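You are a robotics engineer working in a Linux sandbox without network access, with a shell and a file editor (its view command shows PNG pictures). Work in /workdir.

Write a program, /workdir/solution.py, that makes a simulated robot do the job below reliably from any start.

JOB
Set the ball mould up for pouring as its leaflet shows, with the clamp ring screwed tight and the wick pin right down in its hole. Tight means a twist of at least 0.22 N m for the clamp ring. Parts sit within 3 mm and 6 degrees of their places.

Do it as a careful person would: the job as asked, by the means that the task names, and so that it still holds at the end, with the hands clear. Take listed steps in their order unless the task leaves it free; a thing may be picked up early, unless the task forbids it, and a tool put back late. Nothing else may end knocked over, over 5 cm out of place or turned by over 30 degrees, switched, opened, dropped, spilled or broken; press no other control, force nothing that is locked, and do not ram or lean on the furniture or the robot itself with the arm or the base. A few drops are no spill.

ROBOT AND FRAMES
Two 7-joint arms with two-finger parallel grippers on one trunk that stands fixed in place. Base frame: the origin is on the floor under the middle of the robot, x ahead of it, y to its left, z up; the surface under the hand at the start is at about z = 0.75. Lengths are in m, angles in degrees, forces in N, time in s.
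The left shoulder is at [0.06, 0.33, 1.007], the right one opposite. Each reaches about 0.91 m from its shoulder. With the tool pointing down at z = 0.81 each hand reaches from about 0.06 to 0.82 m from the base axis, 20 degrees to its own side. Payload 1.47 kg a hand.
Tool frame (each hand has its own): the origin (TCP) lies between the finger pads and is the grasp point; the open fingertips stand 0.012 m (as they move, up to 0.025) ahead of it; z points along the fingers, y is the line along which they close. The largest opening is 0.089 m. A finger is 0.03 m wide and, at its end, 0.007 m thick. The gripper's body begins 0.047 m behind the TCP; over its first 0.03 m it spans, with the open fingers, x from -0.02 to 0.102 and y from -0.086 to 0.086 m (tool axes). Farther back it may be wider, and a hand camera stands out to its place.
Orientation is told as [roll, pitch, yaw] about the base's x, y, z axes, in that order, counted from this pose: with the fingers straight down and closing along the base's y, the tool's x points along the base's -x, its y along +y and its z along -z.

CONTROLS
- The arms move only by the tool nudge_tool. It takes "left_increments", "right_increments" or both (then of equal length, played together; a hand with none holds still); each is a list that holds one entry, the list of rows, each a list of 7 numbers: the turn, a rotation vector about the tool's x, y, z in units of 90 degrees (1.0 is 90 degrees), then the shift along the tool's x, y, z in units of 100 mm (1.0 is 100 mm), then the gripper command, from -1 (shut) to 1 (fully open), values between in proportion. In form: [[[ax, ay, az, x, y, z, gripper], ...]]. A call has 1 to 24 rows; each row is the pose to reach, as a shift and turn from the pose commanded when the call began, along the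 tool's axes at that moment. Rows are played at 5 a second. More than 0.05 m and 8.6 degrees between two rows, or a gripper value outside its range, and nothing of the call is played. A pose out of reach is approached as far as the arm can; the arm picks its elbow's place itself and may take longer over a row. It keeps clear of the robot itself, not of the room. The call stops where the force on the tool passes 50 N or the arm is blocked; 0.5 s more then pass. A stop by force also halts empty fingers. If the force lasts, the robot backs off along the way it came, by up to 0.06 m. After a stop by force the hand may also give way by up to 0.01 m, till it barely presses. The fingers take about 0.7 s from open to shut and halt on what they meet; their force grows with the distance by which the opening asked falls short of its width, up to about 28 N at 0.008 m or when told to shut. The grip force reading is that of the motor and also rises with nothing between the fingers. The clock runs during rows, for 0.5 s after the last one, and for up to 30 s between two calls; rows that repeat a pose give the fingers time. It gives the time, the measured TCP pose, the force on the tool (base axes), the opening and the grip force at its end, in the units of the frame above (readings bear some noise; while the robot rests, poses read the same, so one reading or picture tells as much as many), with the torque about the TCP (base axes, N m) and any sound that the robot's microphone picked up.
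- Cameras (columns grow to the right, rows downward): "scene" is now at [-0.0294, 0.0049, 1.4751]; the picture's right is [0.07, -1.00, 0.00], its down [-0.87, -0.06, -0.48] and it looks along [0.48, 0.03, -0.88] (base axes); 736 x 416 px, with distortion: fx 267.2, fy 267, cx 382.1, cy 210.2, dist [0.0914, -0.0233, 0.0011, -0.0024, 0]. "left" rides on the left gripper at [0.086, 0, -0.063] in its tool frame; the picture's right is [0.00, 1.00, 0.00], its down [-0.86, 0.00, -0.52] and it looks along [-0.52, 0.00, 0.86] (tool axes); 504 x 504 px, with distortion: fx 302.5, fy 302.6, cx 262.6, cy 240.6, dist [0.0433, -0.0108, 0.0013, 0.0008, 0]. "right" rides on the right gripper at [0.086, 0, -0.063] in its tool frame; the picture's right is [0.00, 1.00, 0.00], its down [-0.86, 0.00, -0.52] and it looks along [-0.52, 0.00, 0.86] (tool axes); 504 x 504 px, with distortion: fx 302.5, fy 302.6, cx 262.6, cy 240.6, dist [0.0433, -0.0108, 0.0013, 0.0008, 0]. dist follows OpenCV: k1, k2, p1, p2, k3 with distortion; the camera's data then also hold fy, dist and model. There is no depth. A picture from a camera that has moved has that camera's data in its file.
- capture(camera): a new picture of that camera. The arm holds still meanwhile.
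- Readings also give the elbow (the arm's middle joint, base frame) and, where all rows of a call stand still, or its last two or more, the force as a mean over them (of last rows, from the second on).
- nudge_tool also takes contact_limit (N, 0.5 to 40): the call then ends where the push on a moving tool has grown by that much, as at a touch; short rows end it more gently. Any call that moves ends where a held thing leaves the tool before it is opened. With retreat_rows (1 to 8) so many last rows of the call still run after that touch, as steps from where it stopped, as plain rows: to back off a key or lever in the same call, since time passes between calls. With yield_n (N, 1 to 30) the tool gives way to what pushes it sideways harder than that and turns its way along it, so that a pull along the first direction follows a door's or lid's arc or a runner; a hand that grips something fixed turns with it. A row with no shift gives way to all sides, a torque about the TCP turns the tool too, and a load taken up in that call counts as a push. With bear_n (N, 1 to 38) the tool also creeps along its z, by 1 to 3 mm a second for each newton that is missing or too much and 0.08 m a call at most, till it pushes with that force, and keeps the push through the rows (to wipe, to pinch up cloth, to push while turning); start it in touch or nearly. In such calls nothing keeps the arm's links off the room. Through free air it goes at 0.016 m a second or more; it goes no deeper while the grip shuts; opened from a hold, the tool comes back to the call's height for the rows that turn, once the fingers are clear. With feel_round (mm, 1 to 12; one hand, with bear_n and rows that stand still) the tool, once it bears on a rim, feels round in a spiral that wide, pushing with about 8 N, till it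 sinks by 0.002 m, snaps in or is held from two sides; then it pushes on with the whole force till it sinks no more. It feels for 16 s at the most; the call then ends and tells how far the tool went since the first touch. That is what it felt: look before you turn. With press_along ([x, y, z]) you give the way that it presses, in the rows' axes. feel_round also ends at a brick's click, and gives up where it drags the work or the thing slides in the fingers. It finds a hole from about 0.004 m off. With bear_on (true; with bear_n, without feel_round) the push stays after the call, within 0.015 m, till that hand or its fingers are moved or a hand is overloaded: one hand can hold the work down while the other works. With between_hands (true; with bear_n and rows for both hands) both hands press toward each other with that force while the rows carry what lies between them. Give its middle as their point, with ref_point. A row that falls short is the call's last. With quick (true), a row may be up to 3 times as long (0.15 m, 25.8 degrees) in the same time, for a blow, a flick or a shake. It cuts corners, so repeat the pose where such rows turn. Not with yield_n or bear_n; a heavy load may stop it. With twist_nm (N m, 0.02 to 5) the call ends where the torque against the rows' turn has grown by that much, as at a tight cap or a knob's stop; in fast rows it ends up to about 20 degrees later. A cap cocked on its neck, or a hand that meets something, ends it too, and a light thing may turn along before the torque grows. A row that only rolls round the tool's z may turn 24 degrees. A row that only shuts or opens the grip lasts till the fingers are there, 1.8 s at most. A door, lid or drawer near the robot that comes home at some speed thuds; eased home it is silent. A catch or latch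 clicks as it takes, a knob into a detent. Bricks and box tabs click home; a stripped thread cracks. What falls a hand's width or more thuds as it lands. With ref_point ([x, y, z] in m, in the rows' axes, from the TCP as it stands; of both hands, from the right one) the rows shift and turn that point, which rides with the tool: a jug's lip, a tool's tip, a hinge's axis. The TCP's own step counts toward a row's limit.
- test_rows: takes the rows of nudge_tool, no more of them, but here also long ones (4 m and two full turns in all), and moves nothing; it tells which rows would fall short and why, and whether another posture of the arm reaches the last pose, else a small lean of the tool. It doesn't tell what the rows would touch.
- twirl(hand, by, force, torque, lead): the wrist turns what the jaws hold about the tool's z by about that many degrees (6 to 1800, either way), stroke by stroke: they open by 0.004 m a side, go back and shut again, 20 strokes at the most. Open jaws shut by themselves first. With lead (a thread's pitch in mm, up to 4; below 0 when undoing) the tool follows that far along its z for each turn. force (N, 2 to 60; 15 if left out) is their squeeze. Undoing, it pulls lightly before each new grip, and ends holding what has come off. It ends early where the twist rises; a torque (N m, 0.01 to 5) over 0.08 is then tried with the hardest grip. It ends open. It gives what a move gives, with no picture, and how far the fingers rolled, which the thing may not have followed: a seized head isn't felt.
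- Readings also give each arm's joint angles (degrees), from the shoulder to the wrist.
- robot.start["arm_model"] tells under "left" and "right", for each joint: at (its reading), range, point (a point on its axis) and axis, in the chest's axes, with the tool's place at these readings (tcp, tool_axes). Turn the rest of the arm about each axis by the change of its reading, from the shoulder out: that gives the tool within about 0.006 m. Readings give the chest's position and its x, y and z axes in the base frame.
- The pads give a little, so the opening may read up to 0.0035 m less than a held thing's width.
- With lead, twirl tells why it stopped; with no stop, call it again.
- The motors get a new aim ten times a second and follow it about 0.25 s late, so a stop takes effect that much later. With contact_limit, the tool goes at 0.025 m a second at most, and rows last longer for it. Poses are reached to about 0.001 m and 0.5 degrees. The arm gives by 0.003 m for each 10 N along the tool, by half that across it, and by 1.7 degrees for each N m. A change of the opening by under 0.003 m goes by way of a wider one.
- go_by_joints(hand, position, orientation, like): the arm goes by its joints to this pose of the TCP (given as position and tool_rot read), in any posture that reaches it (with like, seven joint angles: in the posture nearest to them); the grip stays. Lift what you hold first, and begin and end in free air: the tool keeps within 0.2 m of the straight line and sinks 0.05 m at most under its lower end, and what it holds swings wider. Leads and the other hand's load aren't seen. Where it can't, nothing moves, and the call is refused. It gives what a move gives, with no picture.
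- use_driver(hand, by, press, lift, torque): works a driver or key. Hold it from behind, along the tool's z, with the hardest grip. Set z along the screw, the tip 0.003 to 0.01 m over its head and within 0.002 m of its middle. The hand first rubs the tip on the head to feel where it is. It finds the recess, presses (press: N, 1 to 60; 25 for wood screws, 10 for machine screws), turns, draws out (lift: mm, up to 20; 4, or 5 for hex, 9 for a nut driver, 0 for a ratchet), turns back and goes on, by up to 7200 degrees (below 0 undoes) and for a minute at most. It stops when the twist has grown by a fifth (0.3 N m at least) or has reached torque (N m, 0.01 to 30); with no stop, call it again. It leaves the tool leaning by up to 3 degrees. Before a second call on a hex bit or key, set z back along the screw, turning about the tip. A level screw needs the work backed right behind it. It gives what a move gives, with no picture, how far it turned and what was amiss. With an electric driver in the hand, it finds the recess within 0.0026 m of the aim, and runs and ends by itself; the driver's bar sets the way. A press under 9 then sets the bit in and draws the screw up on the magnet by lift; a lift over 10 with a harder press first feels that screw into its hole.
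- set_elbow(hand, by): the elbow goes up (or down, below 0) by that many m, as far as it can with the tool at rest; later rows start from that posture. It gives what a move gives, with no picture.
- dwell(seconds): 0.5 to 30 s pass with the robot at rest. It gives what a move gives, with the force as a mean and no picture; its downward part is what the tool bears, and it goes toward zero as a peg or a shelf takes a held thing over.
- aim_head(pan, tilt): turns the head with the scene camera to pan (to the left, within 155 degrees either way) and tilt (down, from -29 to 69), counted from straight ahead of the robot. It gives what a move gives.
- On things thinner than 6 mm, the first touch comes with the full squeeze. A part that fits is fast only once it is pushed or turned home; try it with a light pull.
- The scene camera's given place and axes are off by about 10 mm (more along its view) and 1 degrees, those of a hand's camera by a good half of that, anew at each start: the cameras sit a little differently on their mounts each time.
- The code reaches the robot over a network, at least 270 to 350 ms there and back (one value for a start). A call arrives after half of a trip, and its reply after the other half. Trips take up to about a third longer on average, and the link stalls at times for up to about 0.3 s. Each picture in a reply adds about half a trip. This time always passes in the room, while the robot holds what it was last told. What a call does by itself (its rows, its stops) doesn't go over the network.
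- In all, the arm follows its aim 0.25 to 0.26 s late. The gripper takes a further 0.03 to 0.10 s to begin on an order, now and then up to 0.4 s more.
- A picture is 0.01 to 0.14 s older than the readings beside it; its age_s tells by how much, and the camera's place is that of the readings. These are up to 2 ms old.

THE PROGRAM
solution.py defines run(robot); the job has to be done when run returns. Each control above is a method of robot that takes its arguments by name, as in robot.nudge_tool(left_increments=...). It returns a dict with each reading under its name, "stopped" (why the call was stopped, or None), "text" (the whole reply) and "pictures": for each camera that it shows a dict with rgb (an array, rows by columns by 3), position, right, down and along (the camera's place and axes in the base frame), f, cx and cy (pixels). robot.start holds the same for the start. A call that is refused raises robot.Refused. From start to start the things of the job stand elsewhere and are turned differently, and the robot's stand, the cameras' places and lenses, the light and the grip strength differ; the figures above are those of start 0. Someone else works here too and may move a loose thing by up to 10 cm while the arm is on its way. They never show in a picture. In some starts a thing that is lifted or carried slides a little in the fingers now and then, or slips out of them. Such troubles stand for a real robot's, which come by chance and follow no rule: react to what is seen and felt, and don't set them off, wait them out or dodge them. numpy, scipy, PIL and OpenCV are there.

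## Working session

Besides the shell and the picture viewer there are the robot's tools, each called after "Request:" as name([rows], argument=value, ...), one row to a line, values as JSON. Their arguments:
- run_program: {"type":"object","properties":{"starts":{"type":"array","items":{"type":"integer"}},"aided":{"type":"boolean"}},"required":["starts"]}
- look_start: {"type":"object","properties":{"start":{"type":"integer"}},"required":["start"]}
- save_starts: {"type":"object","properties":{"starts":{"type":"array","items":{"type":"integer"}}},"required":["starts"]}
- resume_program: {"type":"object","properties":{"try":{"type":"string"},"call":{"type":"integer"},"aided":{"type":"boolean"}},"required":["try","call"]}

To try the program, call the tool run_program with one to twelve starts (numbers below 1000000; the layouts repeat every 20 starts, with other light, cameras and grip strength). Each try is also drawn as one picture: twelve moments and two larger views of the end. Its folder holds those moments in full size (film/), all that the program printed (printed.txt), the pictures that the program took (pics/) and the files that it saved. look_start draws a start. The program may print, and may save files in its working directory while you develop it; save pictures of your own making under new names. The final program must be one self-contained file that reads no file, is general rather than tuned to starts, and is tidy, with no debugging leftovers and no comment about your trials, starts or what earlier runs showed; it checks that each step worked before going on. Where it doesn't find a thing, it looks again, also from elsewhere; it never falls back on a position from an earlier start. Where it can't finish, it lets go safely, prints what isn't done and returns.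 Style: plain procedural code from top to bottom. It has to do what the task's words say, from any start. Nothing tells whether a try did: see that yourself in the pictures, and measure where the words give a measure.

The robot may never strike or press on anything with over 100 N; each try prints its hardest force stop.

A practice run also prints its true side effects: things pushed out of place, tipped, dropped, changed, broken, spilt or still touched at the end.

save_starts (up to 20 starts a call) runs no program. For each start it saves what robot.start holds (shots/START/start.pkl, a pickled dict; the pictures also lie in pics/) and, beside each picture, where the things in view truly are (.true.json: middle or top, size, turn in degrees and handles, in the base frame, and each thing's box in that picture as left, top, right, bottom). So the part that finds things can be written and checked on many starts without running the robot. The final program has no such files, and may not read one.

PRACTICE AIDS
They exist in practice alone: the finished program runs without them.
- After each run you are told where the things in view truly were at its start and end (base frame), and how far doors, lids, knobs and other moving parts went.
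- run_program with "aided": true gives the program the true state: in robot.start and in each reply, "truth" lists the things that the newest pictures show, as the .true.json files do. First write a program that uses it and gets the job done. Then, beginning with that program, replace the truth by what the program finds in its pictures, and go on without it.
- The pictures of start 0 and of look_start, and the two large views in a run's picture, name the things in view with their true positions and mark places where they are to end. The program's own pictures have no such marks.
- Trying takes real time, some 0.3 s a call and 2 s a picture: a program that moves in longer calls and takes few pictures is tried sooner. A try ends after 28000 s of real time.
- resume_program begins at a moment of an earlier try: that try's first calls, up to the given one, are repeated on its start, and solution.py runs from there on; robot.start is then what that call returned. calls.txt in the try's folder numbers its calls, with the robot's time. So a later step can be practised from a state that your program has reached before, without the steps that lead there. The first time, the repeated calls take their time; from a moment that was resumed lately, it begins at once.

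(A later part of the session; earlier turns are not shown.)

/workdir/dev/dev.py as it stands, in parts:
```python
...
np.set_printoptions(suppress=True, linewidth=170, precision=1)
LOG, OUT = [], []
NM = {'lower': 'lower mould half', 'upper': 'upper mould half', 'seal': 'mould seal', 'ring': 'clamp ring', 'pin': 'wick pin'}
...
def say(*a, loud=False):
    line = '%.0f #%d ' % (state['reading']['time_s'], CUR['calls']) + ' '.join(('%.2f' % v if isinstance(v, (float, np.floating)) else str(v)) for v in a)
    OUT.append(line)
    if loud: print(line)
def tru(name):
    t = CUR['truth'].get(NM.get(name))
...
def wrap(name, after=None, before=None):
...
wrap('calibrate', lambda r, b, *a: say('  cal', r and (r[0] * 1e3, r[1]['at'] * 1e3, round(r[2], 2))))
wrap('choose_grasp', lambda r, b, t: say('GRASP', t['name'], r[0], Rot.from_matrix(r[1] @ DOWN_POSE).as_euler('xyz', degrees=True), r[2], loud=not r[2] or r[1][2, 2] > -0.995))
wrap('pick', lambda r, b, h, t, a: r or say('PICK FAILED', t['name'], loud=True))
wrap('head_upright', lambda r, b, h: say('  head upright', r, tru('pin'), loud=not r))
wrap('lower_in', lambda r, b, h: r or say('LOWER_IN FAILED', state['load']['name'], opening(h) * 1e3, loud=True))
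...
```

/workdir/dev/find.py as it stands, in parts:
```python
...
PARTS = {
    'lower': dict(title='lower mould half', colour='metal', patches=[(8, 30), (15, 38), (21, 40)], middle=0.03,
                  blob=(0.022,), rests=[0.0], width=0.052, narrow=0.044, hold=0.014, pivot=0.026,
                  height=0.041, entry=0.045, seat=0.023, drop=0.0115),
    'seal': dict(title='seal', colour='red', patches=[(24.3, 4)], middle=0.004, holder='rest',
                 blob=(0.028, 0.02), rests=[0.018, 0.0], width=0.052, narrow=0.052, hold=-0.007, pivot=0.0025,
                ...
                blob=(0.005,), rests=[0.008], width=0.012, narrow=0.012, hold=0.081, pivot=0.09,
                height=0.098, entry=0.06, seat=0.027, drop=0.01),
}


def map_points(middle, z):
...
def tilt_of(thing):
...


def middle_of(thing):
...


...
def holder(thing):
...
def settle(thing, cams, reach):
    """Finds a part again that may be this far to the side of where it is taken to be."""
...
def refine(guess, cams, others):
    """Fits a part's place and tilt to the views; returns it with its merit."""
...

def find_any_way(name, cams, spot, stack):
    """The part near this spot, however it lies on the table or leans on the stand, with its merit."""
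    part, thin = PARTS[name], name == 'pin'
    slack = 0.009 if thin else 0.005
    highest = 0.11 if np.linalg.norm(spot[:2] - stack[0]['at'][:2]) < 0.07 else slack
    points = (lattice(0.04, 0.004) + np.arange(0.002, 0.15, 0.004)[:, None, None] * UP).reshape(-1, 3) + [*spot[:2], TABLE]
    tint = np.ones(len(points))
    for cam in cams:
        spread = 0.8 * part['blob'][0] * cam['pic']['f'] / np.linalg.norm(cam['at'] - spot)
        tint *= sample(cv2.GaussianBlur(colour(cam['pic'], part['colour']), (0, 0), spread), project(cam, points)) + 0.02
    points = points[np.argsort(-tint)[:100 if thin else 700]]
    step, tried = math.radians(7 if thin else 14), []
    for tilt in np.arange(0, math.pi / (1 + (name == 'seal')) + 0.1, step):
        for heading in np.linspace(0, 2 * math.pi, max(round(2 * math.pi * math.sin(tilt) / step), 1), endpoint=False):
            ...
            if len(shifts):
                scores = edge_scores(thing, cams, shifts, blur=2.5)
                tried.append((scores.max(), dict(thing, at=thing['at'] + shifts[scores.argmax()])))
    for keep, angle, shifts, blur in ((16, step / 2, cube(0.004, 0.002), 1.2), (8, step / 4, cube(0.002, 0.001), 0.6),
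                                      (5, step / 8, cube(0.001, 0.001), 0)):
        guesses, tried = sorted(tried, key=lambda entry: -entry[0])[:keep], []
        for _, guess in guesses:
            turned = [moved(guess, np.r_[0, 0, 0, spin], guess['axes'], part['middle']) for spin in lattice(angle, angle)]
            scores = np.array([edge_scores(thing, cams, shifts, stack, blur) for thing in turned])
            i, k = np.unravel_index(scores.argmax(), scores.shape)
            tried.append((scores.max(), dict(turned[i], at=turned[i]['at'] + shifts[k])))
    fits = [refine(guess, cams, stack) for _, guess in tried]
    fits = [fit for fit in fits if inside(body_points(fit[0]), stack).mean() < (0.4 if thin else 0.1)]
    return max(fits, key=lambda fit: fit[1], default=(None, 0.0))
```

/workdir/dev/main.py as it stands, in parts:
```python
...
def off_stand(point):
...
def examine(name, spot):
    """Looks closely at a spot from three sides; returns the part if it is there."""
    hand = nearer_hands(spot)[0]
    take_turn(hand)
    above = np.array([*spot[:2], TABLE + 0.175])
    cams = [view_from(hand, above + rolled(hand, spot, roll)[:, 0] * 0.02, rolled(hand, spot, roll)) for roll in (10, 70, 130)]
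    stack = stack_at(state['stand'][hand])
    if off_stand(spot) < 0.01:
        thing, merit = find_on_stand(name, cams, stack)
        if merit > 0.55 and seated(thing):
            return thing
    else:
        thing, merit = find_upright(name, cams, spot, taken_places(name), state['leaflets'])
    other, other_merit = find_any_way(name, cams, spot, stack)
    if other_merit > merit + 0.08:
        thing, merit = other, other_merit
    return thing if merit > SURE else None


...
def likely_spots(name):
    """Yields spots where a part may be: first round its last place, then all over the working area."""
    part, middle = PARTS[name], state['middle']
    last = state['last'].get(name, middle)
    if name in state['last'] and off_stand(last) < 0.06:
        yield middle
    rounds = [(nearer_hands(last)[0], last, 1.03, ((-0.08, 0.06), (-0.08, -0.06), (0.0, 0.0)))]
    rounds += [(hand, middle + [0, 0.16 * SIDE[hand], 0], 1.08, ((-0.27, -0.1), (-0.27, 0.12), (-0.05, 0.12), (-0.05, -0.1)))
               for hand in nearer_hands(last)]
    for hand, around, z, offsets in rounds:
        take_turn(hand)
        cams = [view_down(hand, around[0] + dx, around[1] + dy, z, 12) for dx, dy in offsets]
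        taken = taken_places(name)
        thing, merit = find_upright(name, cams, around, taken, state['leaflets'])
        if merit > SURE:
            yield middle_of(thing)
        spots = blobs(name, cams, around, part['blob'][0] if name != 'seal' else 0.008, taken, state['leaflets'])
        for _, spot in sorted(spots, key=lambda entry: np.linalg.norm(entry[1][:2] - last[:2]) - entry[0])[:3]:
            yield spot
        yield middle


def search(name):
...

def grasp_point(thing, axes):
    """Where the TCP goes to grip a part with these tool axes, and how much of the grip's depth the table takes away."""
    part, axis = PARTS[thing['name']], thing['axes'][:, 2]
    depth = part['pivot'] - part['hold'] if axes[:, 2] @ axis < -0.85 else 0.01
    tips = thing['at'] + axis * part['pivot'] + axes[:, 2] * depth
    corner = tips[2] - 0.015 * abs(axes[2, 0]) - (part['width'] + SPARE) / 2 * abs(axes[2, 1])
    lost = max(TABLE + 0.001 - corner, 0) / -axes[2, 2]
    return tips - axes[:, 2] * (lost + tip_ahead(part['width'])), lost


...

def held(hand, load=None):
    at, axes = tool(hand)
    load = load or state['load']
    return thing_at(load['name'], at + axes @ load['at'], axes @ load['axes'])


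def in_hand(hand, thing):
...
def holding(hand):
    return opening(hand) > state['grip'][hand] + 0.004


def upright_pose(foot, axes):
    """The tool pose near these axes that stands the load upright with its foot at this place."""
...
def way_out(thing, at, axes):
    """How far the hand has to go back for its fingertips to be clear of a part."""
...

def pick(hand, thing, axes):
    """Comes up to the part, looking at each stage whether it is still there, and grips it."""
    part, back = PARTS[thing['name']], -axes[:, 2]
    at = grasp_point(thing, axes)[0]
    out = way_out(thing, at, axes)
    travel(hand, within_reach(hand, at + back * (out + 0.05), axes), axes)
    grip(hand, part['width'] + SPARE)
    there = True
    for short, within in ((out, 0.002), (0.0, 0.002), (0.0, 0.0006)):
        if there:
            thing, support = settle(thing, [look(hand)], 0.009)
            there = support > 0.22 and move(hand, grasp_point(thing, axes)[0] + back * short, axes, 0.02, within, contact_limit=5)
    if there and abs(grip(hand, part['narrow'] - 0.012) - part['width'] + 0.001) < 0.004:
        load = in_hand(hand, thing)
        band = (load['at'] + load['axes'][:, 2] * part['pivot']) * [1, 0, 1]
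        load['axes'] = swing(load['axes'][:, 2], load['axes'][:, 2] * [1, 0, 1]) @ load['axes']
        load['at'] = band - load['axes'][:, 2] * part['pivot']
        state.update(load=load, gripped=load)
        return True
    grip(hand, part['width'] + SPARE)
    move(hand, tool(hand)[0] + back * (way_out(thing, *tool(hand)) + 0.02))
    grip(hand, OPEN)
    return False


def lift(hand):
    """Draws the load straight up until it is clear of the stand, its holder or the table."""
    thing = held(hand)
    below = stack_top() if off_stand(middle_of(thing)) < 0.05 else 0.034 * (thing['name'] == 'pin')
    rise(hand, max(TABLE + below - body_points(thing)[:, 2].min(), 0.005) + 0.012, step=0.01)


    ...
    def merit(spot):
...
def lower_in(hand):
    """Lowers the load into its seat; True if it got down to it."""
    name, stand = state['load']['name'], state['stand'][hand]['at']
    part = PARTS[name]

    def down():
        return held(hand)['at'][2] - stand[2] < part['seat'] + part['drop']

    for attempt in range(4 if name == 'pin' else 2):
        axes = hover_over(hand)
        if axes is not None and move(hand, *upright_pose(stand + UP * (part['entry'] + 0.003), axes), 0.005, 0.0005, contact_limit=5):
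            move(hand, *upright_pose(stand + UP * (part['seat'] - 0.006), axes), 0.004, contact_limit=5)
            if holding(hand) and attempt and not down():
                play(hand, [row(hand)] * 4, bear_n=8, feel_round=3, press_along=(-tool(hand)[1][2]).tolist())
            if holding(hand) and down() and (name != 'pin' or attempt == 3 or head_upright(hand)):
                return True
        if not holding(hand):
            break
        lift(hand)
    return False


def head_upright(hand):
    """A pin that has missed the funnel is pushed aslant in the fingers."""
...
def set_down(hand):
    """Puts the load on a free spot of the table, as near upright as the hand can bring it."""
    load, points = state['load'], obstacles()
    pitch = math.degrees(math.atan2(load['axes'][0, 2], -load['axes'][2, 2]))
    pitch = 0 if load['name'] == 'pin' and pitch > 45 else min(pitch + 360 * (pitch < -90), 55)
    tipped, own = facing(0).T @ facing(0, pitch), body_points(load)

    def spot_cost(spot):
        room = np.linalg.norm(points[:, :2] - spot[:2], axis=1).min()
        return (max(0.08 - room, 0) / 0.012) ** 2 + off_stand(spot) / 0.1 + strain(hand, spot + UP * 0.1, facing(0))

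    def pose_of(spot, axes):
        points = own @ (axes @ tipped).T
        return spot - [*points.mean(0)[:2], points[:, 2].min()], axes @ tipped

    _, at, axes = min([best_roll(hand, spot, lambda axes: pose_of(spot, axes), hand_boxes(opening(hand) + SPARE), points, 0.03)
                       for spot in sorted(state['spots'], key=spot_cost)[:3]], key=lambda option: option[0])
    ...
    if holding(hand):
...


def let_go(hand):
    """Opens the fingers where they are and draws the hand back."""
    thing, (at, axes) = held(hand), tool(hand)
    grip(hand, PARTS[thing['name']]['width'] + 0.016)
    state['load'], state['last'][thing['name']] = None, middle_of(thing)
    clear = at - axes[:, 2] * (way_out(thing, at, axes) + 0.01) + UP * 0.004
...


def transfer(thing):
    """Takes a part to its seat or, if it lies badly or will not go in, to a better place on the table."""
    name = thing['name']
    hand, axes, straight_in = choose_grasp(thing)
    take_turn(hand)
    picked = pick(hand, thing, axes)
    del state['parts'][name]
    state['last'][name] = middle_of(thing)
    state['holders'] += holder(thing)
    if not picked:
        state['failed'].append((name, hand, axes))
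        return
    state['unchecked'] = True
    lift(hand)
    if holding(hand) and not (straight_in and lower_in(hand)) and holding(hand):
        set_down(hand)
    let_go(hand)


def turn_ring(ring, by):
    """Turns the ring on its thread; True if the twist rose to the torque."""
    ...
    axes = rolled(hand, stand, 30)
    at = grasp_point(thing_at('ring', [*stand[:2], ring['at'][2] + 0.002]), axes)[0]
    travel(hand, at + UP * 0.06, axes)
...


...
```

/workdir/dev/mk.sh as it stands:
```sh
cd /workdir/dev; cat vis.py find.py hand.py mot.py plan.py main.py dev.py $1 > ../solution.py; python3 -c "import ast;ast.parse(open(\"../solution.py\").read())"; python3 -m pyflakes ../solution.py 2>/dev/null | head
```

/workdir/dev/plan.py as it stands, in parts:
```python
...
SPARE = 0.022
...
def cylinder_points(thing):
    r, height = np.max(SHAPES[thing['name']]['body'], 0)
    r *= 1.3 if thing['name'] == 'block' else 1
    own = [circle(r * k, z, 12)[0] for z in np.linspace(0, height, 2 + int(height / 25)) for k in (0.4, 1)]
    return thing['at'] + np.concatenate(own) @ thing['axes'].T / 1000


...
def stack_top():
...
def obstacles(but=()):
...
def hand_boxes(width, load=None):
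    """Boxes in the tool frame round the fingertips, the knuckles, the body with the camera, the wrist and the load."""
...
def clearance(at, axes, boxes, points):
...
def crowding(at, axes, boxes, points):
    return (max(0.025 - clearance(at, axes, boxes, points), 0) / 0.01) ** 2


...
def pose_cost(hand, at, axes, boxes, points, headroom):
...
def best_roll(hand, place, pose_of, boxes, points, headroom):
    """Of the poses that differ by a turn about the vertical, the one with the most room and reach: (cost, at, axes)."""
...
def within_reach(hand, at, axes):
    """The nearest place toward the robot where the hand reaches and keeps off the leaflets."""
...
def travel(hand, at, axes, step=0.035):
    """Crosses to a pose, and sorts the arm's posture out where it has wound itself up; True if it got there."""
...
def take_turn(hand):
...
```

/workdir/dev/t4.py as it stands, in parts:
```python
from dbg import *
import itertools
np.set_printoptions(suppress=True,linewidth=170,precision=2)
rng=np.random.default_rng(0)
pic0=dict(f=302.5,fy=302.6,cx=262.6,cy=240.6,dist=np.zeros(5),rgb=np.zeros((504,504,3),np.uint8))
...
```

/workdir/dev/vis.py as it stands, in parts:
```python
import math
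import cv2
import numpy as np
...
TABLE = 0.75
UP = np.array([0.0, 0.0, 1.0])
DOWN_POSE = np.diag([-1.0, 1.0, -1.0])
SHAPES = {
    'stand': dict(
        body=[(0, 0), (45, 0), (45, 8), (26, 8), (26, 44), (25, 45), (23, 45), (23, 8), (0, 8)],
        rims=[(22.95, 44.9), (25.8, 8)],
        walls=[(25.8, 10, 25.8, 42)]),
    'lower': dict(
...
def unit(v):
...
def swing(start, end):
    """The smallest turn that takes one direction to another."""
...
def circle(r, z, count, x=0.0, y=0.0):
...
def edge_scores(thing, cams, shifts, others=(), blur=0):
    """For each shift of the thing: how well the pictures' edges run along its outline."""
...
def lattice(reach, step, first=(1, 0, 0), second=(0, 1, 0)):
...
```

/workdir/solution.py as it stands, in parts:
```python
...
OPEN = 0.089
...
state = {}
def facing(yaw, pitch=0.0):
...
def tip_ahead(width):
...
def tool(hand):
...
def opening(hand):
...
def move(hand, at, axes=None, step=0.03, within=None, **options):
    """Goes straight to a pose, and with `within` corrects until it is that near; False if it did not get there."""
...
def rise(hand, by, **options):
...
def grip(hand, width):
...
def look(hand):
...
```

```bash
cd /workdir/runs; sed -n '/=== DROP pin/,+45p' 014_start5/trace.txt | cut -c1-190; echo; sed -n '/=== DROP pin/,$p' 014_start4/trace.txt | grep -v "find_upright\|find_on_st" | cut -c1-190
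```

```text
436 #185 === DROP pin 42.05 TRUE [518. -40. 917.] tilt 0
436 #186   REL wick pin [ 0.5  0.  59.1] 0 -> [ 25.2  24.9 200.1] 87 w 31.50 ['grip', 'hover_over', 'lower_in']
437 #187   REL wick pin [ 25.2  24.9 200.1] 87 -> [ 39.3   1.9 238.6] 82 w 31.50 ['move', 'rise', 'hover_over']
440 #188   not holding ['lower_in', 'transfer'] 0.40 [518.8 -40.9 996.4]  []
440 #188 LOWER_IN FAILED pin 0.40
440 #188   not holding ['transfer', 'assemble'] 0.40 [518.8 -40.9 996.4]  []
455 #197     find_on_stand pin c[556.3 -30.6 823.7] tilt 0.7 0.00 TRUE [479. -40. 758.] tilt 82
455 #197     find_any_way pin c[479.8 -40.7 758.8] tilt 80.5 0.69 TRUE [479. -40. 758.] tilt 82
455 #197   examine [560.3 -39.7] pin c[479.8 -40.7 758.8] tilt 80.5 TRUE [479. -40. 758.] tilt 82
455 #197 GRASP pin right [  20.5   15.2 -163.6] True
484 #200   settle pin c[480.5 -40.5 758.8] tilt 80.5 0.62 TRUE [479. -40. 758.] tilt 82
487 #202   settle pin c[479.9 -40.6 758.8] tilt 80.5 0.76 TRUE [479. -40. 758.] tilt 82
487 #203    nudge_tool  right ['move', 'pick'] [505.  -19.4 801.3] [20.3, 15.4, -163.7] F [-1.2, 0.1, 0.3] w 34.00 | the force on the tool changed by as much as was asked  
494 #206 PICK FAILED pin
509 #213     find_on_stand pin c[556.9 -30.8 823.8] tilt 0.7 0.00 TRUE [479. -40. 758.] tilt 82
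509 #213     find_any_way pin c[479.5 -40.8 759.6] tilt 81.0 0.66 TRUE [479. -40. 758.] tilt 82
509 #213   examine [560.3 -39.7] pin c[479.5 -40.8 759.6] tilt 81.0 TRUE [479. -40. 758.] tilt 82
509 #213 GRASP pin left [  20.4   14.7 -163.7] True
536 #215    go_by_joints  left ['make_ready', 'take_turn'] [ 389.8  161.  1059.8] [0.1, 0.0, 0.1] F [0.3, 0.1, 0.4] w 89.00 | None  [  47.  -22.  -16.  122.   -6.   79. -147.]
549 #219   settle pin c[479.2 -39.1 759.6] tilt 81.0 0.46 TRUE [479. -40. 758.] tilt 82
555 #223   settle pin c[479.8 -39.2 759.6] tilt 81.0 0.69 TRUE [479. -40. 758.] tilt 82
555 #224    nudge_tool  left ['move', 'pick'] [505.3 -20.2 801.3] [20.6, 14.5, -164.0] F [-1.8, 0.4, 1.0] w 33.70 | the force on the tool changed by as much as was asked  
562 #227 PICK FAILED pin
578 #234     find_on_stand pin c[550.  -37.7 824.7] tilt 1.2 0.00 TRUE [479. -40. 758.] tilt 82
578 #234     find_any_way pin c[477.9 -39.5 758.6] tilt 80.6 0.71 TRUE [479. -40. 758.] tilt 82
578 #234   examine [560.3 -39.7] pin c[477.9 -39.5 758.6] tilt 80.6 TRUE [479. -40. 758.] tilt 82
578 #234 GRASP pin right [  20.4   15.  -163.5] True
604 #236    go_by_joints  right ['make_ready', 'take_turn'] [ 389.9 -161.1 1060.1] [-0.1, 0.0, -0.1] F [-0.7, 0.0, 1.4] w 88.30 | None  [  47.  -22.  -17.  122.   -6.   79. -147.]
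616 #240   settle pin c[480.6 -40.6 758.6] tilt 80.6 0.64 TRUE [479. -40. 758.] tilt 82
620 #242   settle pin c[479.5 -40.9 758.6] tilt 80.6 0.78 TRUE [479. -40. 758.] tilt 82
620 #243    nudge_tool  right ['move', 'pick'] [505.3 -19.3 801.5] [20.3, 15.0, -163.9] F [-2.7, 0.3, -0.1] w 34.30 | the force on the tool changed by as much as was asked  
628 #246 PICK FAILED pin
642 #253     find_on_stand pin c[569.2 -45.7 836.8] tilt 0.9 0.00 TRUE [479. -40. 758.] tilt 82
642 #253     find_any_way pin c[479.4 -40.7 759.2] tilt 80.8 0.73 TRUE [479. -40. 758.] tilt 82
642 #253   examine [560.3 -39.7] pin c[479.4 -40.7 759.2] tilt 80.8 TRUE [479. -40. 758.] tilt 82
642 #253 GRASP pin left [  20.4   14.9 -163.7] True
667 #255    go_by_joints  left ['make_ready', 'take_turn'] [ 389.9  159.7 1059.9] [0.3, 0.1, 0.0] F [-0.6, -0.2, 0.2] w 88.90 | None  [  48.  -22.  -17.  122.   -6.   79. -147.]
678 #259   settle pin c[478.9 -39.3 759.2] tilt 80.8 0.62 TRUE [479. -40. 758.] tilt 82
681 #261   settle pin c[478.9 -39.2 759.2] tilt 80.8 0.70 TRUE [479. -40. 758.] tilt 82
681 #262    nudge_tool  left ['move', 'pick'] [504.9 -20.7 802.4] [20.5, 14.8, -163.8] F [-1.2, 0.0, 1.2] w 33.40 | the force on the tool changed by as much as was asked  
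688 #265 PICK FAILED pin
704 #272     find_on_stand pin c[549.9 -38.8 825.3] tilt 0.4 0.00 TRUE [479. -40. 758.] tilt 82
704 #272     find_any_way pin c[477.8 -39.7 759.3] tilt 80.5 0.71 TRUE [479. -40. 758.] tilt 82
704 #272   examine [560.3 -39.7] pin c[477.8 -39.7 759.3] tilt 80.5 TRUE [479. -40. 758.] tilt 82
704 #272 GRASP pin right [  20.5   15.2 -163.4] True
729 #274    go_by_joints  right ['make_ready', 'take_turn'] [ 389.8 -159.2 1059.6] [-0.3, 0.3, 0.2] F [-0.5, 0.8, 0.6] w 88.70 | None  [  48.  -22.  -16.  122.   -6.   79. -147.]

563 #229 === DROP pin 59.87 TRUE [418. 152. 918.] tilt 0
563 #230   REL wick pin [-0.2 -0.1 57.1] 0 -> [-22.2 -13.1 214.2] 92 w 31.60 ['grip', 'hover_over', 'lower_in']
564 #231   REL wick pin [-22.2 -13.1 214.2] 92 -> [-23.9 -10.7 231.1] 101 w 31.60 ['move', 'rise', 'hover_over']
568 #232   not holding ['lower_in', 'transfer'] 0.10 [417.7 152.1 995.8]  []
568 #232 LOWER_IN FAILED pin 0.10
568 #232   not holding ['transfer', 'assemble'] 0.10 [417.7 152.1 995.8]  []
583 #241     find_any_way pin c[446.5  86.5 771.5] tilt 58.4 0.12 TRUE [441. 143. 765.] tilt 101
583 #241   examine [460.4 110.7] NONE TRUE [441. 143. 765.] tilt 101
623 #248   cross False left ['view_from', 'examine', 'search'] [383.5 131.3 925. ] [-1.6  1.4 -4. ] [  19.  -15.   12.  140.    4.   55. -173.]
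630 #253     find_any_way pin c[440.9 141.7 765.2] tilt 99.3 0.74 TRUE [441. 143. 765.] tilt 101
630 #253   examine [402.1 124.1] pin c[440.9 141.7 765.2] tilt 99.3 TRUE [441. 143. 765.] tilt 101
630 #253 GRASP pin right [  0.  -15.3  22.8] True
656 #255    go_by_joints  right ['make_ready', 'take_turn'] [ 390.  -160.9 1059.5] [-0.1, 0.0, -0.1] F [-0.3, 0.1, -0.5] w 88.90 | None  [  47.  -22.  -17.  122.   -6.   79. -147.]
664 #258   settle pin c[438.8 142.1 765.2] tilt 99.3 0.78 TRUE [441. 143. 765.] tilt 101
669 #261   settle pin c[440.8 142.7 765.2] tilt 99.3 0.81 TRUE [441. 143. 765.] tilt 101
669 #262    nudge_tool  right ['move', 'pick'] [396.7 123.2 780.7] [-0.1, -15.2, 22.7] F [0.1, 0.0, 0.6] w 33.60 | the force on the tool changed by as much as was asked  
677 #265 PICK FAILED pin
686 #271     find_any_way pin c[499.2 101.5 856.7] tilt 55.7 0.15 TRUE [441. 143. 765.] tilt 101
686 #271   examine [460.4 110.7] NONE TRUE [441. 143. 765.] tilt 101
731 #283     find_any_way pin c[441.7 143.  765.7] tilt 100.5 0.80 TRUE [441. 143. 765.] tilt 101
731 #283   examine [403.6 126. ] pin c[441.7 143.  765.7] tilt 100.5 TRUE [441. 143. 765.] tilt 101
731 #283 GRASP pin left [-29.6  -5.3  20. ] True
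757 #284   cross False right ['take_turn', 'transfer', 'assemble'] [ 280. -400. 1080.] [-3.5 -2.1 -0.1] [  48.  -66.  -31.  134.  -29.  106. -130.]
757 #285    go_by_joints  left ['make_ready', 'take_turn'] [ 389.6  160.7 1060. ] [0.1, 0.2, 0.0] F [0.9, -0.4, -0.9] w 88.70 | None  [  48.  -22.  -17.  122.   -6.   79. -147.]
765 #288   settle pin c[440.7 141.8 765.7] tilt 100.5 0.57 TRUE [441. 143. 765.] tilt 101
770 #291   settle pin c[440.4 142.1 765.7] tilt 100.5 0.81 TRUE [441. 143. 765.] tilt 101
770 #292    nudge_tool  left ['move', 'pick'] [396.6 138.9 783.7] [-29.4, -5.0, 19.9] F [-0.9, 0.5, 0.3] w 33.50 | the force on the tool changed by as much as was asked  
777 #295 PICK FAILED pin
787 #301     find_any_way pin c[446.7  84.7 774.8] tilt 58.7 0.18 TRUE [441. 143. 765.] tilt 101
787 #301   examine [460.4 110.7] NONE TRUE [441. 143. 765.] tilt 101
824 #313     find_any_way pin c[441.2 141.7 764.6] tilt 100.6 0.76 TRUE [441. 143. 765.] tilt 101
824 #313   examine [404.6 127.3] pin c[441.2 141.7 764.6] tilt 100.6 TRUE [441. 143. 765.] tilt 101
824 #313 GRASP pin left [  0.  -28.6  23. ] True
847 #316   settle pin c[440.  140.9 764.6] tilt 100.6 0.78 TRUE [441. 143. 765.] tilt 101
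851 #318   settle pin c[442.4 142.2 764.6] tilt 100.6 0.78 TRUE [441. 143. 765.] tilt 101
853 #320   settle pin c[442.6 142.2 764.6] tilt 100.6 0.78 TRUE [441. 143. 765.] tilt 101
873 #330   cross True left ['see_load', 'hover_over', 'lower_in'] [468.5  74.2 968.7] [ 0.2 -0.4  0.4] [ 120.  -40. -105.  122.   38.   61. -118.]
876 #333   see pin c[399.3  89.8 919.2] tilt 0.0 was pin c[399.3  89.8 919.2] tilt 0.0 TRUE [398.  92. 921.] tilt 2
887 #339   REL wick pin [-38.1   0.7  39.8] 2 -> [-49.5   0.8  46.8] 3 w 0.00 ['move', 'lower_in', 'transfer']
887 #339    nudge_tool  left ['move', 'lower_in'] [469.1 136.1 887.7] [0.1, 71.7, 71.3] F [-0.1, 0.0, -0.7] w 0.00 | the held thing left the tool  
889 #339   not holding ['lower_in', 'transfer'] 0.00 [468.8 135.2 887.5]  []
889 #339   not holding ['lower_in', 'transfer'] 0.00 [468.8 135.2 887.5]  []
889 #339   not holding ['lower_in', 'transfer'] 0.00 [468.8 135.2 887.5]  []
889 #339 LOWER_IN FAILED pin 0.00
889 #339   not holding ['transfer', 'assemble'] 0.00 [468.8 135.2 887.5]  []
906 #348   examine [460.4 110.7] pin c[458.9 106.6 826.6] tilt 1.2 TRUE [459. 109. 826.] tilt 3
```

```bash
cd /workdir/runs; sed -n '/=== DROP seal/,/GRASP upper/p' 014_start3/trace.txt | cut -c1-190; echo; sed -n '/SET DOWN seal/,/GRASP upper/p' 014_start7/trace.txt | cut -c1-190
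```

```text
191 #88 === DROP seal 48.28 TRUE [434. 150. 830.] tilt 0
191 #89   REL mould seal [-0.1 -0.4 11.8] 0 -> [ 4.3  9.9 83.7] 12 w 72.10 ['grip', 'hover_over', 'lower_in']
193 #90   REL mould seal [ 4.3  9.9 83.7] 12 -> [  4.1  10.1 104.5] 12 w 72.10 ['move', 'rise', 'hover_over']
196 #91   not holding ['lower_in', 'transfer'] 40.00 [434.7 150.4 862.5]  []
196 #91 LOWER_IN FAILED seal 40.00
196 #91   not holding ['transfer', 'assemble'] 40.00 [434.7 150.4 862.5]  []
211 #100     find_on_stand seal c[460.1 110.  802.6] tilt 1.1 0.00 TRUE [427. 158. 758.] tilt 12
211 #100     find_any_way seal c[427.6 158.9 759.2] tilt 8.1 0.75 TRUE [427. 158. 758.] tilt 12
211 #100   examine [460.8 110.4] seal c[427.6 158.9 759.2] tilt 8.1 TRUE [427. 158. 758.] tilt 12
232 #106     find_on_stand lower c[460.1 110.1 793.7] tilt 0.3 0.75 TRUE [459. 110. 794.] tilt 0
232 #106   examine [460.8 110.4] lower c[460.1 110.1 793.7] tilt 0.3 TRUE [459. 110. 794.] tilt 0
232 #106 GRASP seal right [ -0.   -8.1 -40.8] False
238 #109   settle seal c[426.9 159.  759.2] tilt 8.1 0.44 TRUE [427. 158. 758.] tilt 12
241 #111   settle seal c[426.9 159.5 759.2] tilt 8.1 0.32 TRUE [427. 158. 758.] tilt 12
244 #113   settle seal c[427.  160.  759.2] tilt 8.1 0.25 TRUE [427. 158. 758.] tilt 12
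257 #121 PICK FAILED seal
268 #127     find_on_stand seal c[460.1 109.7 802.6] tilt 0.5 0.00 TRUE [439. 168. 776.] tilt 90
268 #127     find_any_way seal c[428.5 153.9 805.3] tilt 26.1 0.17 TRUE [439. 168. 776.] tilt 90
268 #127   examine [460.8 110.4] NONE TRUE [439. 168. 776.] tilt 90
287 #133     find_upright seal c[457.8 181.8 752.5] tilt 0.0 0.06 TRUE [439. 168. 776.] tilt 90
295 #134   cross False right ['take_turn', 'examine', 'search'] [ 280. -400. 1080.] [ 4.4 -0.8  1.1] [  11.  -51.  -16.  136.  -13.   94. -156.]
295 #135    go_by_joints  left ['make_ready', 'take_turn'] [ 389.5  159.5 1060. ] [0.1, 0.2, 0.0] F [0.2, -0.1, -1.2] w 88.90 | None  [  48.  -22.  -17.  122.   -6.   79. -147.]
306 #141     find_upright seal c[176.8 542.8 752.5] tilt 0.0 0.31 TRUE [439. 168. 776.] tilt 90
306 #141     find_any_way seal c[438.4 167.3 776.6] tilt 89.9 0.84 TRUE [439. 168. 776.] tilt 90
306 #141   examine [447.5 187. ] seal c[438.4 167.3 776.6] tilt 89.9 TRUE [439. 168. 776.] tilt 90
306 #141 GRASP seal left [ 0.   6.1 63.4] False
322 #144   settle seal c[438.5 167.4 776.6] tilt 89.9 0.82 TRUE [439. 168. 776.] tilt 90
326 #146   settle seal c[438.2 167.3 776.6] tilt 89.9 0.89 TRUE [439. 168. 776.] tilt 90
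330 #148   settle seal c[437.9 167.4 776.6] tilt 89.9 0.79 TRUE [439. 168. 776.] tilt 90
341 #154    nudge_tool  left ['move', 'set_down'] [487.6 238.6 776. ] [0.0, 55.1, 56.6] F [0.4, 0.8, -0.5] w 50.50 | the force on the tool changed by as much as was asked  
344 #154 SET DOWN seal c[481.4 229.3 769.1] tilt 40.9 TRUE [481. 229. 768.] tilt 140 [0.0, 55.1, 56.6]
358 #163     find_upright seal c[486.2 235.5 752.5] tilt 0.0 0.86 TRUE [486. 236. 752.] tilt 180
369 #169     find_upright seal c[486.2 235.5 752.5] tilt 0.0 0.92 TRUE [486. 236. 752.] tilt 180
369 #169     find_any_way seal c[486.2 235.5 752.5] tilt 0.3 0.93 TRUE [486. 236. 752.] tilt 180
369 #169   examine [486.2 235.5] seal c[486.2 235.5 752.5] tilt 0.0 TRUE [486. 236. 752.] tilt 180
392 #175     find_on_stand lower c[459.  109.3 793.8] tilt 0.3 0.81 TRUE [459. 110. 794.] tilt 0
392 #175   examine [460.8 110.4] lower c[459.  109.3 793.8] tilt 0.3 TRUE [459. 110. 794.] tilt 0
392 #175 GRASP seal left [  0.   0. -10.] True
399 #178   settle seal c[486.2 235.6 752.5] tilt 0.0 0.87 TRUE [486. 236. 752.] tilt 180
403 #180   settle seal c[486.2 235.7 752.5] tilt 0.0 0.79 TRUE [486. 236. 752.] tilt 180
408 #184   settle seal c[486.1 235.6 752.5] tilt 0.0 0.59 TRUE [486. 236. 752.] tilt 180
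421 #192     in hand seal c[459.5 109.6 832.4] tilt 2.5 0.64
421 #192   see seal c[459.5 109.6 832.4] tilt 2.5 was seal c[459.6 109.4 830.3] tilt 0.1 TRUE [460. 110. 832.] tilt 178
426 #194     in hand seal c[459.6 109.7 831.3] tilt 0.1 0.70
426 #194   see seal c[459.6 109.7 831.3] tilt 0.1 was seal c[459.6 109.8 830.9] tilt 0.1 TRUE [460. 110. 831.] tilt 179
434 #199    nudge_tool  left ['move', 'lower_in'] [460.6 108.7 825.5] [2.7, 0.0, 1.1] F [0.3, -0.6, 0.9] w 51.70 | the force on the tool changed by as much as was asked  
450 #208     find_on_stand seal c[459.5 108.5 805.9] tilt 1.3 0.76 TRUE [460. 110. 806.] tilt 180
450 #208   examine [460.8 110.4] seal c[459.5 108.5 805.9] tilt 1.3 TRUE [460. 110. 806.] tilt 180
450 #208 GRASP upper left [  0.   0. -10.] True

240 #122 SET DOWN seal c[391.5 -17.7 754.6] tilt 0.1 TRUE [391. -18. 754.] tilt 1 [0.0, 0.1, 13.1]
252 #131     find_upright seal c[391.5 -19.  752.5] tilt 0.0 0.73 TRUE [391. -19. 752.] tilt 0
263 #137     find_upright seal c[391.4 -19.  752.5] tilt 0.0 0.82 TRUE [391. -19. 752.] tilt 0
263 #137     find_any_way seal c[391.1 -18.9 753.5] tilt 0.8 0.88 TRUE [391. -19. 752.] tilt 0
263 #137   examine [391.5 -19. ] seal c[391.4 -19.  752.5] tilt 0.0 TRUE [391. -19. 752.] tilt 0
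286 #143     find_on_stand lower c[510.1 -38.8 794.1] tilt 0.7 0.72 TRUE [510. -39. 794.] tilt 0
286 #143   examine [510.  -39.2] lower c[510.1 -38.8 794.1] tilt 0.7 TRUE [510. -39. 794.] tilt 0
286 #143 GRASP seal right [ 0.  0. 10.] True
293 #146   settle seal c[391.4 -18.8 752.5] tilt 0.0 0.78 TRUE [391. -19. 752.] tilt 0
300 #151   settle seal c[391.5 -18.5 752.5] tilt 0.0 0.69 TRUE [391. -19. 752.] tilt 0
303 #153   settle seal c[391.7 -18.5 752.5] tilt 0.0 0.65 TRUE [391. -19. 752.] tilt 0
311 #159   not holding ['transfer', 'assemble'] 39.80 [392.3 -19.2 789.9]  []
324 #168     find_upright seal c[391.7 -19.2 752.5] tilt 0.0 0.75 TRUE [391. -20. 752.] tilt 0
334 #174     find_upright seal c[391.5 -19.4 752.5] tilt 0.0 0.85 TRUE [391. -20. 752.] tilt 0
334 #174     find_any_way seal c[391.3 -19.3 753.1] tilt 0.3 0.87 TRUE [391. -20. 752.] tilt 0
334 #174   examine [391.7 -19.2] seal c[391.5 -19.4 752.5] tilt 0.0 TRUE [391. -20. 752.] tilt 0
356 #180     find_on_stand lower c[510.  -38.8 794.3] tilt 0.8 0.75 TRUE [510. -39. 794.] tilt 0
356 #180   examine [510.  -39.2] lower c[510.  -38.8 794.3] tilt 0.8 TRUE [510. -39. 794.] tilt 0
356 #180 GRASP seal right [ 0.  0. 10.] True
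363 #183   settle seal c[391.6 -19.  752.5] tilt 0.0 0.78 TRUE [391. -20. 752.] tilt 0
370 #188   settle seal c[392.  -18.9 752.5] tilt 0.0 0.68 TRUE [391. -20. 752.] tilt 0
372 #190   settle seal c[391.7 -18.9 752.5] tilt 0.0 0.61 TRUE [391. -20. 752.] tilt 0
382 #196     in hand seal c[510.2 -38.5 830.2] tilt 0.5 0.59
382 #196   see seal c[510.2 -38.5 830.2] tilt 0.5 was seal c[510.2 -38.5 830.2] tilt 0.5 TRUE [510. -39. 832.] tilt 2
393 #204    nudge_tool  right ['move', 'lower_in'] [510.4 -39.8 825.9] [0.0, 0.0, 2.9] F [-0.6, -0.8, 1.3] w 50.60 | the force on the tool changed by as much as was asked  
409 #213     find_on_stand seal c[510.5 -39.  805.4] tilt 1.4 0.59 TRUE [511. -40. 806.] tilt 0
409 #213   examine [510.  -39.2] seal c[510.5 -39.  805.4] tilt 1.4 TRUE [511. -40. 806.] tilt 0
409 #213 GRASP upper right [ 0.  0. 20.] True
```

```bash
cd /workdir/dev; python3 - <<'E'
s=open('plan.py').read()
s=s.replace('''    r, height = np.max(SHAPES[thing['name']]['body'], 0)
    r *= 1.3 if thing['name'] == 'block' else 1
    own = [circle(r * k, z, 12)[0] for z in np.linspace(0, height, 2 + int(height / 25)) for k in (0.4, 1)]
''','''    r, height = np.max(SHAPES[thing['name']]['body'], 0)
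    r = {'stand': 26, 'block': 36}.get(thing['name'], r)
    own = [circle(r * k, z, 16)[0] for z in np.linspace(0, height, 2 + int(height / 20)) for k in (0.4, 1)]
''')
s=s.replace('''    return (max(0.025 - clearance(at, axes, boxes, points), 0) / 0.01) ** 2
''','''    room = clearance(at, axes, boxes, points)
    return (max(0.025 - room, 0) / 0.01) ** 2 + 50 * min(max((0.002 - room) / 0.006, 0), 1)
''')
open('plan.py','w').write(s)

s=open('find.py').read()
s=s.replace('''def find_any_way(name, cams, spot, stack):
    """The part near this spot, however it lies on the table or leans on the stand, with its merit."""''','''def find_any_way(name, cams, spot, stack, props):
    """The part near this spot, however it lies on the table or leans on the stack or other props, with its merit."""''')
s=s.replace("    highest = 0.11 if np.linalg.norm(spot[:2] - stack[0]['at'][:2]) < 0.07 else slack\n",
"""    highest = max([slack] + [0.11 if prop['name'] == 'stand' else 0.04 for prop in stack + props
                             if np.linalg.norm(spot[:2] - prop['at'][:2]) < 0.07])
""")
s=s.replace("edge_scores(thing, cams, shifts, stack, blur) for thing in turned","edge_scores(thing, cams, shifts, stack + props, blur) for thing in turned")
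s=s.replace("fits = [refine(guess, cams, stack) for _, guess in tried]","fits = [refine(guess, cams, stack + props) for _, guess in tried]")
s=s.replace('''height=0.098, entry=0.06, seat=0.027, drop=0.01),
}
''','''height=0.098, entry=0.06, seat=0.027, drop=0.01),
}
SHAFT_GRIPS = [dict(width=0.003, narrow=0.003, hold=pivot - 0.01, pivot=pivot) for pivot in (0.062, 0.04)]
''')
open('find.py','w').write(s)

s=open('main.py').read()
a=s.index('def grasp_point'); b=s.index('def held(')
s=s[:a]+'''def grasp_point(thing, axes, band):
    """Where the TCP goes to grip this band of a part, and how deep the fingertips then reach past the band's middle."""
    axis, half = thing['axes'][:, 2], (band['width'] + SPARE) / 2 + 0.007
    depth = band['pivot'] - band['hold'] if axes[:, 2] @ axis < -0.85 else 0.01
    tips = thing['at'] + axis * band['pivot'] + axes[:, 2] * depth
    corners = tips + lattice(1, 0.5, axes[:, 0] * 0.015, axes[:, 1] * half)
    stand = next(iter(state['stand'].values()))
    on_plate = (abs((corners - stand['at']) @ stand['axes'])[:, :2] < 0.047).all(1)
    lost = max((TABLE + 0.001 + 0.008 * on_plate - corners[:, 2]).max(), 0) / -axes[2, 2]
    return tips - axes[:, 2] * (lost + tip_ahead(band['width'])), depth - lost


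def onward_cost(hand, thing, pitch):
    """What it costs to go on from a grip at this pitch to the part's axis, and whether that is straight into the stand."""
    name, part = thing['name'], PARTS[thing['name']]
    detour = 45 if name == 'pin' else 15 + (max(pitch - 55, 0) / 15) ** 2
    standing = tilt_of(thing) < 8 and off_stand(middle_of(thing)) > 0.04
    if not (-12 <= pitch <= 96 if name == 'pin' else -12 <= pitch <= 0 and standing):
        return detour, False
    tipped, band = facing(0).T @ facing(0, pitch), state['middle'] + UP * (part['seat'] + part['pivot'])
    cost = best_roll(hand, band, lambda axes: (band - axes @ tipped[:, 2] * 0.015, axes @ tipped), hand_boxes(part['width'] + SPARE),
                     obstacles([name, 'stand']), stack_top() + 0.015 - part['seat'])[0] - min(pitch, 0) / 4
    return min(cost, detour), cost < detour


def choose_grasp(thing):
    """The hand, its axes, the band it grips, and whether the part can go from that grip straight into the stand."""
    name, axis, middle = thing['name'], thing['axes'][:, 2], middle_of(thing)
    lean = Rot.from_euler('yz', [math.radians(tilt_of(thing)), math.atan2(axis[1], axis[0])]).as_matrix()
    on_stand = off_stand(middle) < 0.025 or name != 'pin' and off_stand(middle) < 0.04 and middle[2] > TABLE + 0.04
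    points = obstacles([name, 'stand'] if on_stand else [name])
    failed = [grasp for grasp in state['failed'] if np.linalg.norm(grasp['middle'] - middle) < 0.02]
    bands = [PARTS[name]] + (SHAFT_GRIPS if name == 'pin' and tilt_of(thing) > 45 else [])
    options = []
    for pitch in range(-180 if name == 'pin' else -36, 181, 12):
        grips = [lean @ facing(yaw, pitch) for yaw in range(0, 360, 10)]
        grips = [axes for axes in grips if axes[2, 2] < -0.79]
        for hand, band in itertools.product(state['stand'], bands if grips else []):
            onward, straight_in = onward_cost(hand, thing, pitch) if band is PARTS[name] else (50, False)
            boxes = hand_boxes(band['width'] + SPARE)
            for axes in grips:
                at, depth = grasp_point(thing, axes, band)
                cost = onward + pose_cost(hand, at, axes, boxes, points, 0.07) + 0.3 * (hand in state['parked'])
                cost += 10 * (1 + axes[2, 2]) + abs(pitch) / 100 + max(0.01 - depth, 0) / 0.002 + max(0.001 - depth, 0) / 0.00005
                cost += sum(12 + 15 * (np.trace(grasp['axes'].T @ axes) > 2.8) for grasp in failed if grasp['band'] is band)
                options.append((cost, dict(hand=hand, axes=axes, band=band, straight_in=straight_in, middle=middle)))
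    return min(options, key=lambda option: option[0])[1]


'''+s[b:]
s=s.replace("return opening(hand) > state['grip'][hand] + 0.004","return opening(hand) > state['grip'][hand] + 0.0015")
a=s.index('def pick('); b=s.index('def lift(')
s=s[:a]+'''def pick(thing, grasp):
    """Comes up to the part, looking at each stage whether it is still there, and grips it."""
    hand, axes, band = grasp['hand'], grasp['axes'], grasp['band']
    at, back = grasp_point(thing, axes, band)[0], -axes[:, 2]
    out = way_out(thing, at, axes)
    travel(hand, within_reach(hand, at + back * (out + 0.05), axes), axes)
    grip(hand, band['width'] + SPARE)
    there = True
    for short, within in ((out, 0.002), (0.0, 0.002), (0.0, 0.0006)):
        if there:
            thing, support = settle(thing, [look(hand)], 0.009)
            at = grasp_point(thing, axes, band)[0] + back * short
            there = support > 0.22 and move(hand, at, axes, 0.02, within, contact_limit=5)
    if there and abs(grip(hand, band['narrow'] - 0.012) - band['width'] + 0.001) < 0.004 and holding(hand):
        load = in_hand(hand, thing)
        middle = (load['at'] + load['axes'][:, 2] * band['pivot']) * [1, 0, 1]
        load['axes'] = swing(load['axes'][:, 2], load['axes'][:, 2] * [1, 0, 1]) @ load['axes']
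        load['at'] = middle - load['axes'][:, 2] * band['pivot']
        state.update(load=load, gripped=load)
        return True
    grip(hand, band['width'] + SPARE)
    move(hand, tool(hand)[0] + back * (way_out(thing, *tool(hand)) + 0.02))
    grip(hand, OPEN)
    return False


'''+s[b:]
s=s.replace('''            if holding(hand) and down() and (name != 'pin' or attempt == 3 or head_upright(hand)):
                return True
''','''            if holding(hand) and (down() and (name != 'pin' or head_upright(hand)) or attempt == 3):
                return True
''')
s=s.replace('''    """Lowers the load into its seat; True if it got down to it."""''','''    """Lowers the load into its seat; True if it may be let go there. The funnel holds a pin that won't go right down."""''')
s=s.replace('''    pitch = 0 if load['name'] == 'pin' and pitch > 45 else min(pitch + 360 * (pitch < -90), 55)
''','''    if load['name'] == 'pin':
        pitch = max(pitch - math.copysign(90, pitch), -25)
    pitch = min(pitch + 360 * (pitch < -90), 55)
''')
s=s.replace('''    """Puts the load on a free spot of the table, as near upright as the hand can bring it."""''','''    """Puts the load on a free spot of the table: the pin flat, other parts as near upright as the hand can bring them."""''')
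s=s.replace("grip(hand, PARTS[thing['name']]['width'] + 0.016)\n    state['load']","grip(hand, opening(hand) + 0.018)\n    state['load']")
a=s.index('def transfer('); b=s.index('def turn_ring(')
s=s[:a]+'''def transfer(thing):
    """Takes a part to its seat or, if it lies badly or will not go in, to a better place on the table."""
    grasp = choose_grasp(thing)
    name, hand = thing['name'], grasp['hand']
    take_turn(hand)
    picked = pick(thing, grasp)
    del state['parts'][name]
    state['last'][name] = middle_of(thing)
    state['holders'] += holder(thing)
    if not picked:
        state['failed'].append(grasp)
        return
    state['unchecked'] = True
    lift(hand)
    if holding(hand) and not (grasp['straight_in'] and lower_in(hand)) and holding(hand):
        set_down(hand)
    let_go(hand)


'''+s[b:]
s=s.replace("ring['at'][2] + 0.002]), axes)[0]","ring['at'][2] + 0.002]), axes, PARTS['ring'])[0]")
s=s.replace('''    other, other_merit = find_any_way(name, cams, spot, stack)
    if other_merit > merit + 0.08:
''','''        merit *= bool(thing) and np.linalg.norm(thing['at'][:2] - spot[:2]) < 0.05
    other, other_merit = find_any_way(name, cams, spot, stack, state['holders'])
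    if other_merit > merit + 0.08:
''')
s=s.replace('''    if name in state['last'] and off_stand(last) < 0.06:
        yield middle
''','''    if name in state['last'] and off_stand(last) > 0.025:
        yield last
    if name in state['last'] and off_stand(last) < 0.06:
        yield middle
''')
open('main.py','w').write(s)
s=open('vis.py').read()
s=s.replace("import math\n","import itertools\nimport math\n")
open('vis.py','w').write(s)
s=open('dev.py').read()
a=s.index("wrap('choose_grasp'"); b=s.index("wrap('head_upright'")
s=s[:a]+'''wrap('choose_grasp', lambda r, b, t: say('GRASP', t['name'], r['hand'], Rot.from_matrix(r['axes'] @ DOWN_POSE).as_euler('xyz', degrees=True), r['band']['pivot'], r['straight_in'], loud=not r['straight_in'] or r['axes'][2, 2] > -0.995))
wrap('pick', lambda r, b, t, a: r or say('PICK FAILED', t['name'], loud=True))
'''+s[b:]
s=s.replace("    if loud: print(line)\n","    if loud and VERBOSE: print(line)\n").replace("LOG, OUT = [], []","LOG, OUT, VERBOSE = [], [], False")
open('dev.py','w').write(s)
E
cat > tr1.py <<'E'
def TROUBLE(robot):
    rng = np.random.default_rng(int(abs(robot.start['left_position'][0]) * 1e4) + SEED)
    done = {}
    real = globals()['see_load']
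    def g(hand, hover, axes):
        name = state['load']['name']
        done[name] = done.get(name, 0) + 1
        if done[name] > TIMES.get(name, 1) or rng.random() > CHANCE[name]:
            done[name] = 9
            return real(hand, hover, axes)
        a = rng.uniform(0, 2 * np.pi)
        foot = held(hand)['at']
        if rng.random() < NEAR_PICK and off_stand(foot) > 0.06:
            r = rng.uniform(0.005, 0.06)
            goal = foot + unit((hover - foot) * [1, 1, 0]) * r
            goal[2] = rng.uniform(foot[2], hover[2] + 0.02)
            kind = 'pick'
        else:
            r = rng.uniform(*(OFFSET[name]))
            goal = hover + r * np.array([np.cos(a), np.sin(a), 0])
            kind = 'stand'
        at, ax = upright_pose(goal, axes)
        travel(hand, at, ax, 0.025)
        say('=== DROP', name, kind, r * 1e3, tru(name), loud=True)
        w = state['grip'][hand]
        grip(hand, PARTS[name]['width'] + 0.02)
        rise(hand, 0.02)
        grip(hand, w)
        return None
    globals()['see_load'] = g
SEED = 2
NEAR_PICK = 0.55
TIMES = dict(pin=2)
CHANCE = dict(lower=0, seal=0.3, upper=0, ring=0, pin=1)
OFFSET = dict(lower=(0.005, 0.04), seal=(0.005, 0.06), upper=(0.005, 0.04), ring=(0.005, 0.04), pin=(0.015, 0.08))
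E
cat > sm.sh <<'E'
# summary of a run: sm.sh 015
for d in ../runs/$1_*; do echo "== $d"; grep -h "DROP\|GRASP\|FAILED\|SET DOWN\|examine\|REFUSED\|left the tool" $d/trace.txt | python3 -c "
import sys,re
L=[l.rstrip() for l in sys.stdin]
for l in L:
    if 'GRASP' in l and l.endswith('True') and re.search(r'\[ *-?[0-2]\.\d? +-?[0-2]\.\d? ',l): continue
    if 'examine' in l:
        m=re.search(r'c\[(.*?)\] tilt (\S+) TRUE \[(.*?)\] tilt (\S+)',l)
        if m:
            import math
            a=list(map(float,m[1].split())); b=list(map(float,m[3].split())); e=math.dist(a,b)
            s=list(map(float,re.search(r'examine \[(.*?)\]',l)[1].split()))
            if e<3 and float(m[2])<4 and math.dist(s,a[:2])<4 and a[2]>790: continue
            l=l.split('examine')[0]+'found %s err %.0f tilt %s/%s at %s'%(l.split('] ')[1].split()[0],e,m[2],m[4],[int(v) for v in b])
    print(re.sub(r' +',' ',re.sub(r' #\d+','',l))[:130])
"; tail -3 $d/printed.txt; done
E
sh mk.sh tr1.py; python3 - <<'E'
import re
src=open('/workdir/solution.py').read()
import pickle,time
g={}; exec(src,g)
import numpy as np
for run,c,tilt in (('014_start5',None,0),('014_start4',None,0)):
    d=pickle.load(open(f'/workdir/runs/{run}/log.pkl','rb'))
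    g['state'].update(d['state'],reading={'time_s':0},failed=[],fitted=['lower','seal','upper','ring'])
    t=[L['things'][0] for L in d['log'] if L['things'] and L.get('name')=='pin' and g['tilt_of'](L['things'][0])>45][0]
    for k in range(3):
        t0=time.time(); r=g['choose_grasp'](t); print(g['OUT'][-1],time.time()-t0,g['grasp_point'](t,r['axes'],r['band'])); g['state']['failed'].append(r)
E
```

```text
0 #0 GRASP pin right [ -0.  -15.5  14.3] 0.06 False 0.811481237411499 (array([ 0.5, -0. ,  0.8]), np.float64(0.006162996754916295))
0 #0 GRASP pin right [-0.  -3.5 14.3] 0.04 False 0.8649699687957764 (array([ 0.5, -0. ,  0.8]), np.float64(0.0054026623518271906))
0 #0 GRASP pin right [  10.2   15.4 -164.7] 0.09 True 0.8240859508514404 (array([ 0.5, -0. ,  0.8]), np.float64(0.0026063161227052357))
0 #0 GRASP pin right [  0.  -15.3  22.8] 0.09 True 0.7084097862243652 (array([0.4, 0.1, 0.8]), np.float64(-0.0004617742155424327))
0 #0 GRASP pin right [  0.  -15.3  22.8] 0.09 True 0.7476949691772461 (array([0.4, 0.1, 0.8]), np.float64(-0.0004617742155424327))
0 #0 GRASP pin right [  0.  -15.3  22.8] 0.09 True 0.8555688858032227 (array([0.4, 0.1, 0.8]), np.float64(-0.0004617742155424327))
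```

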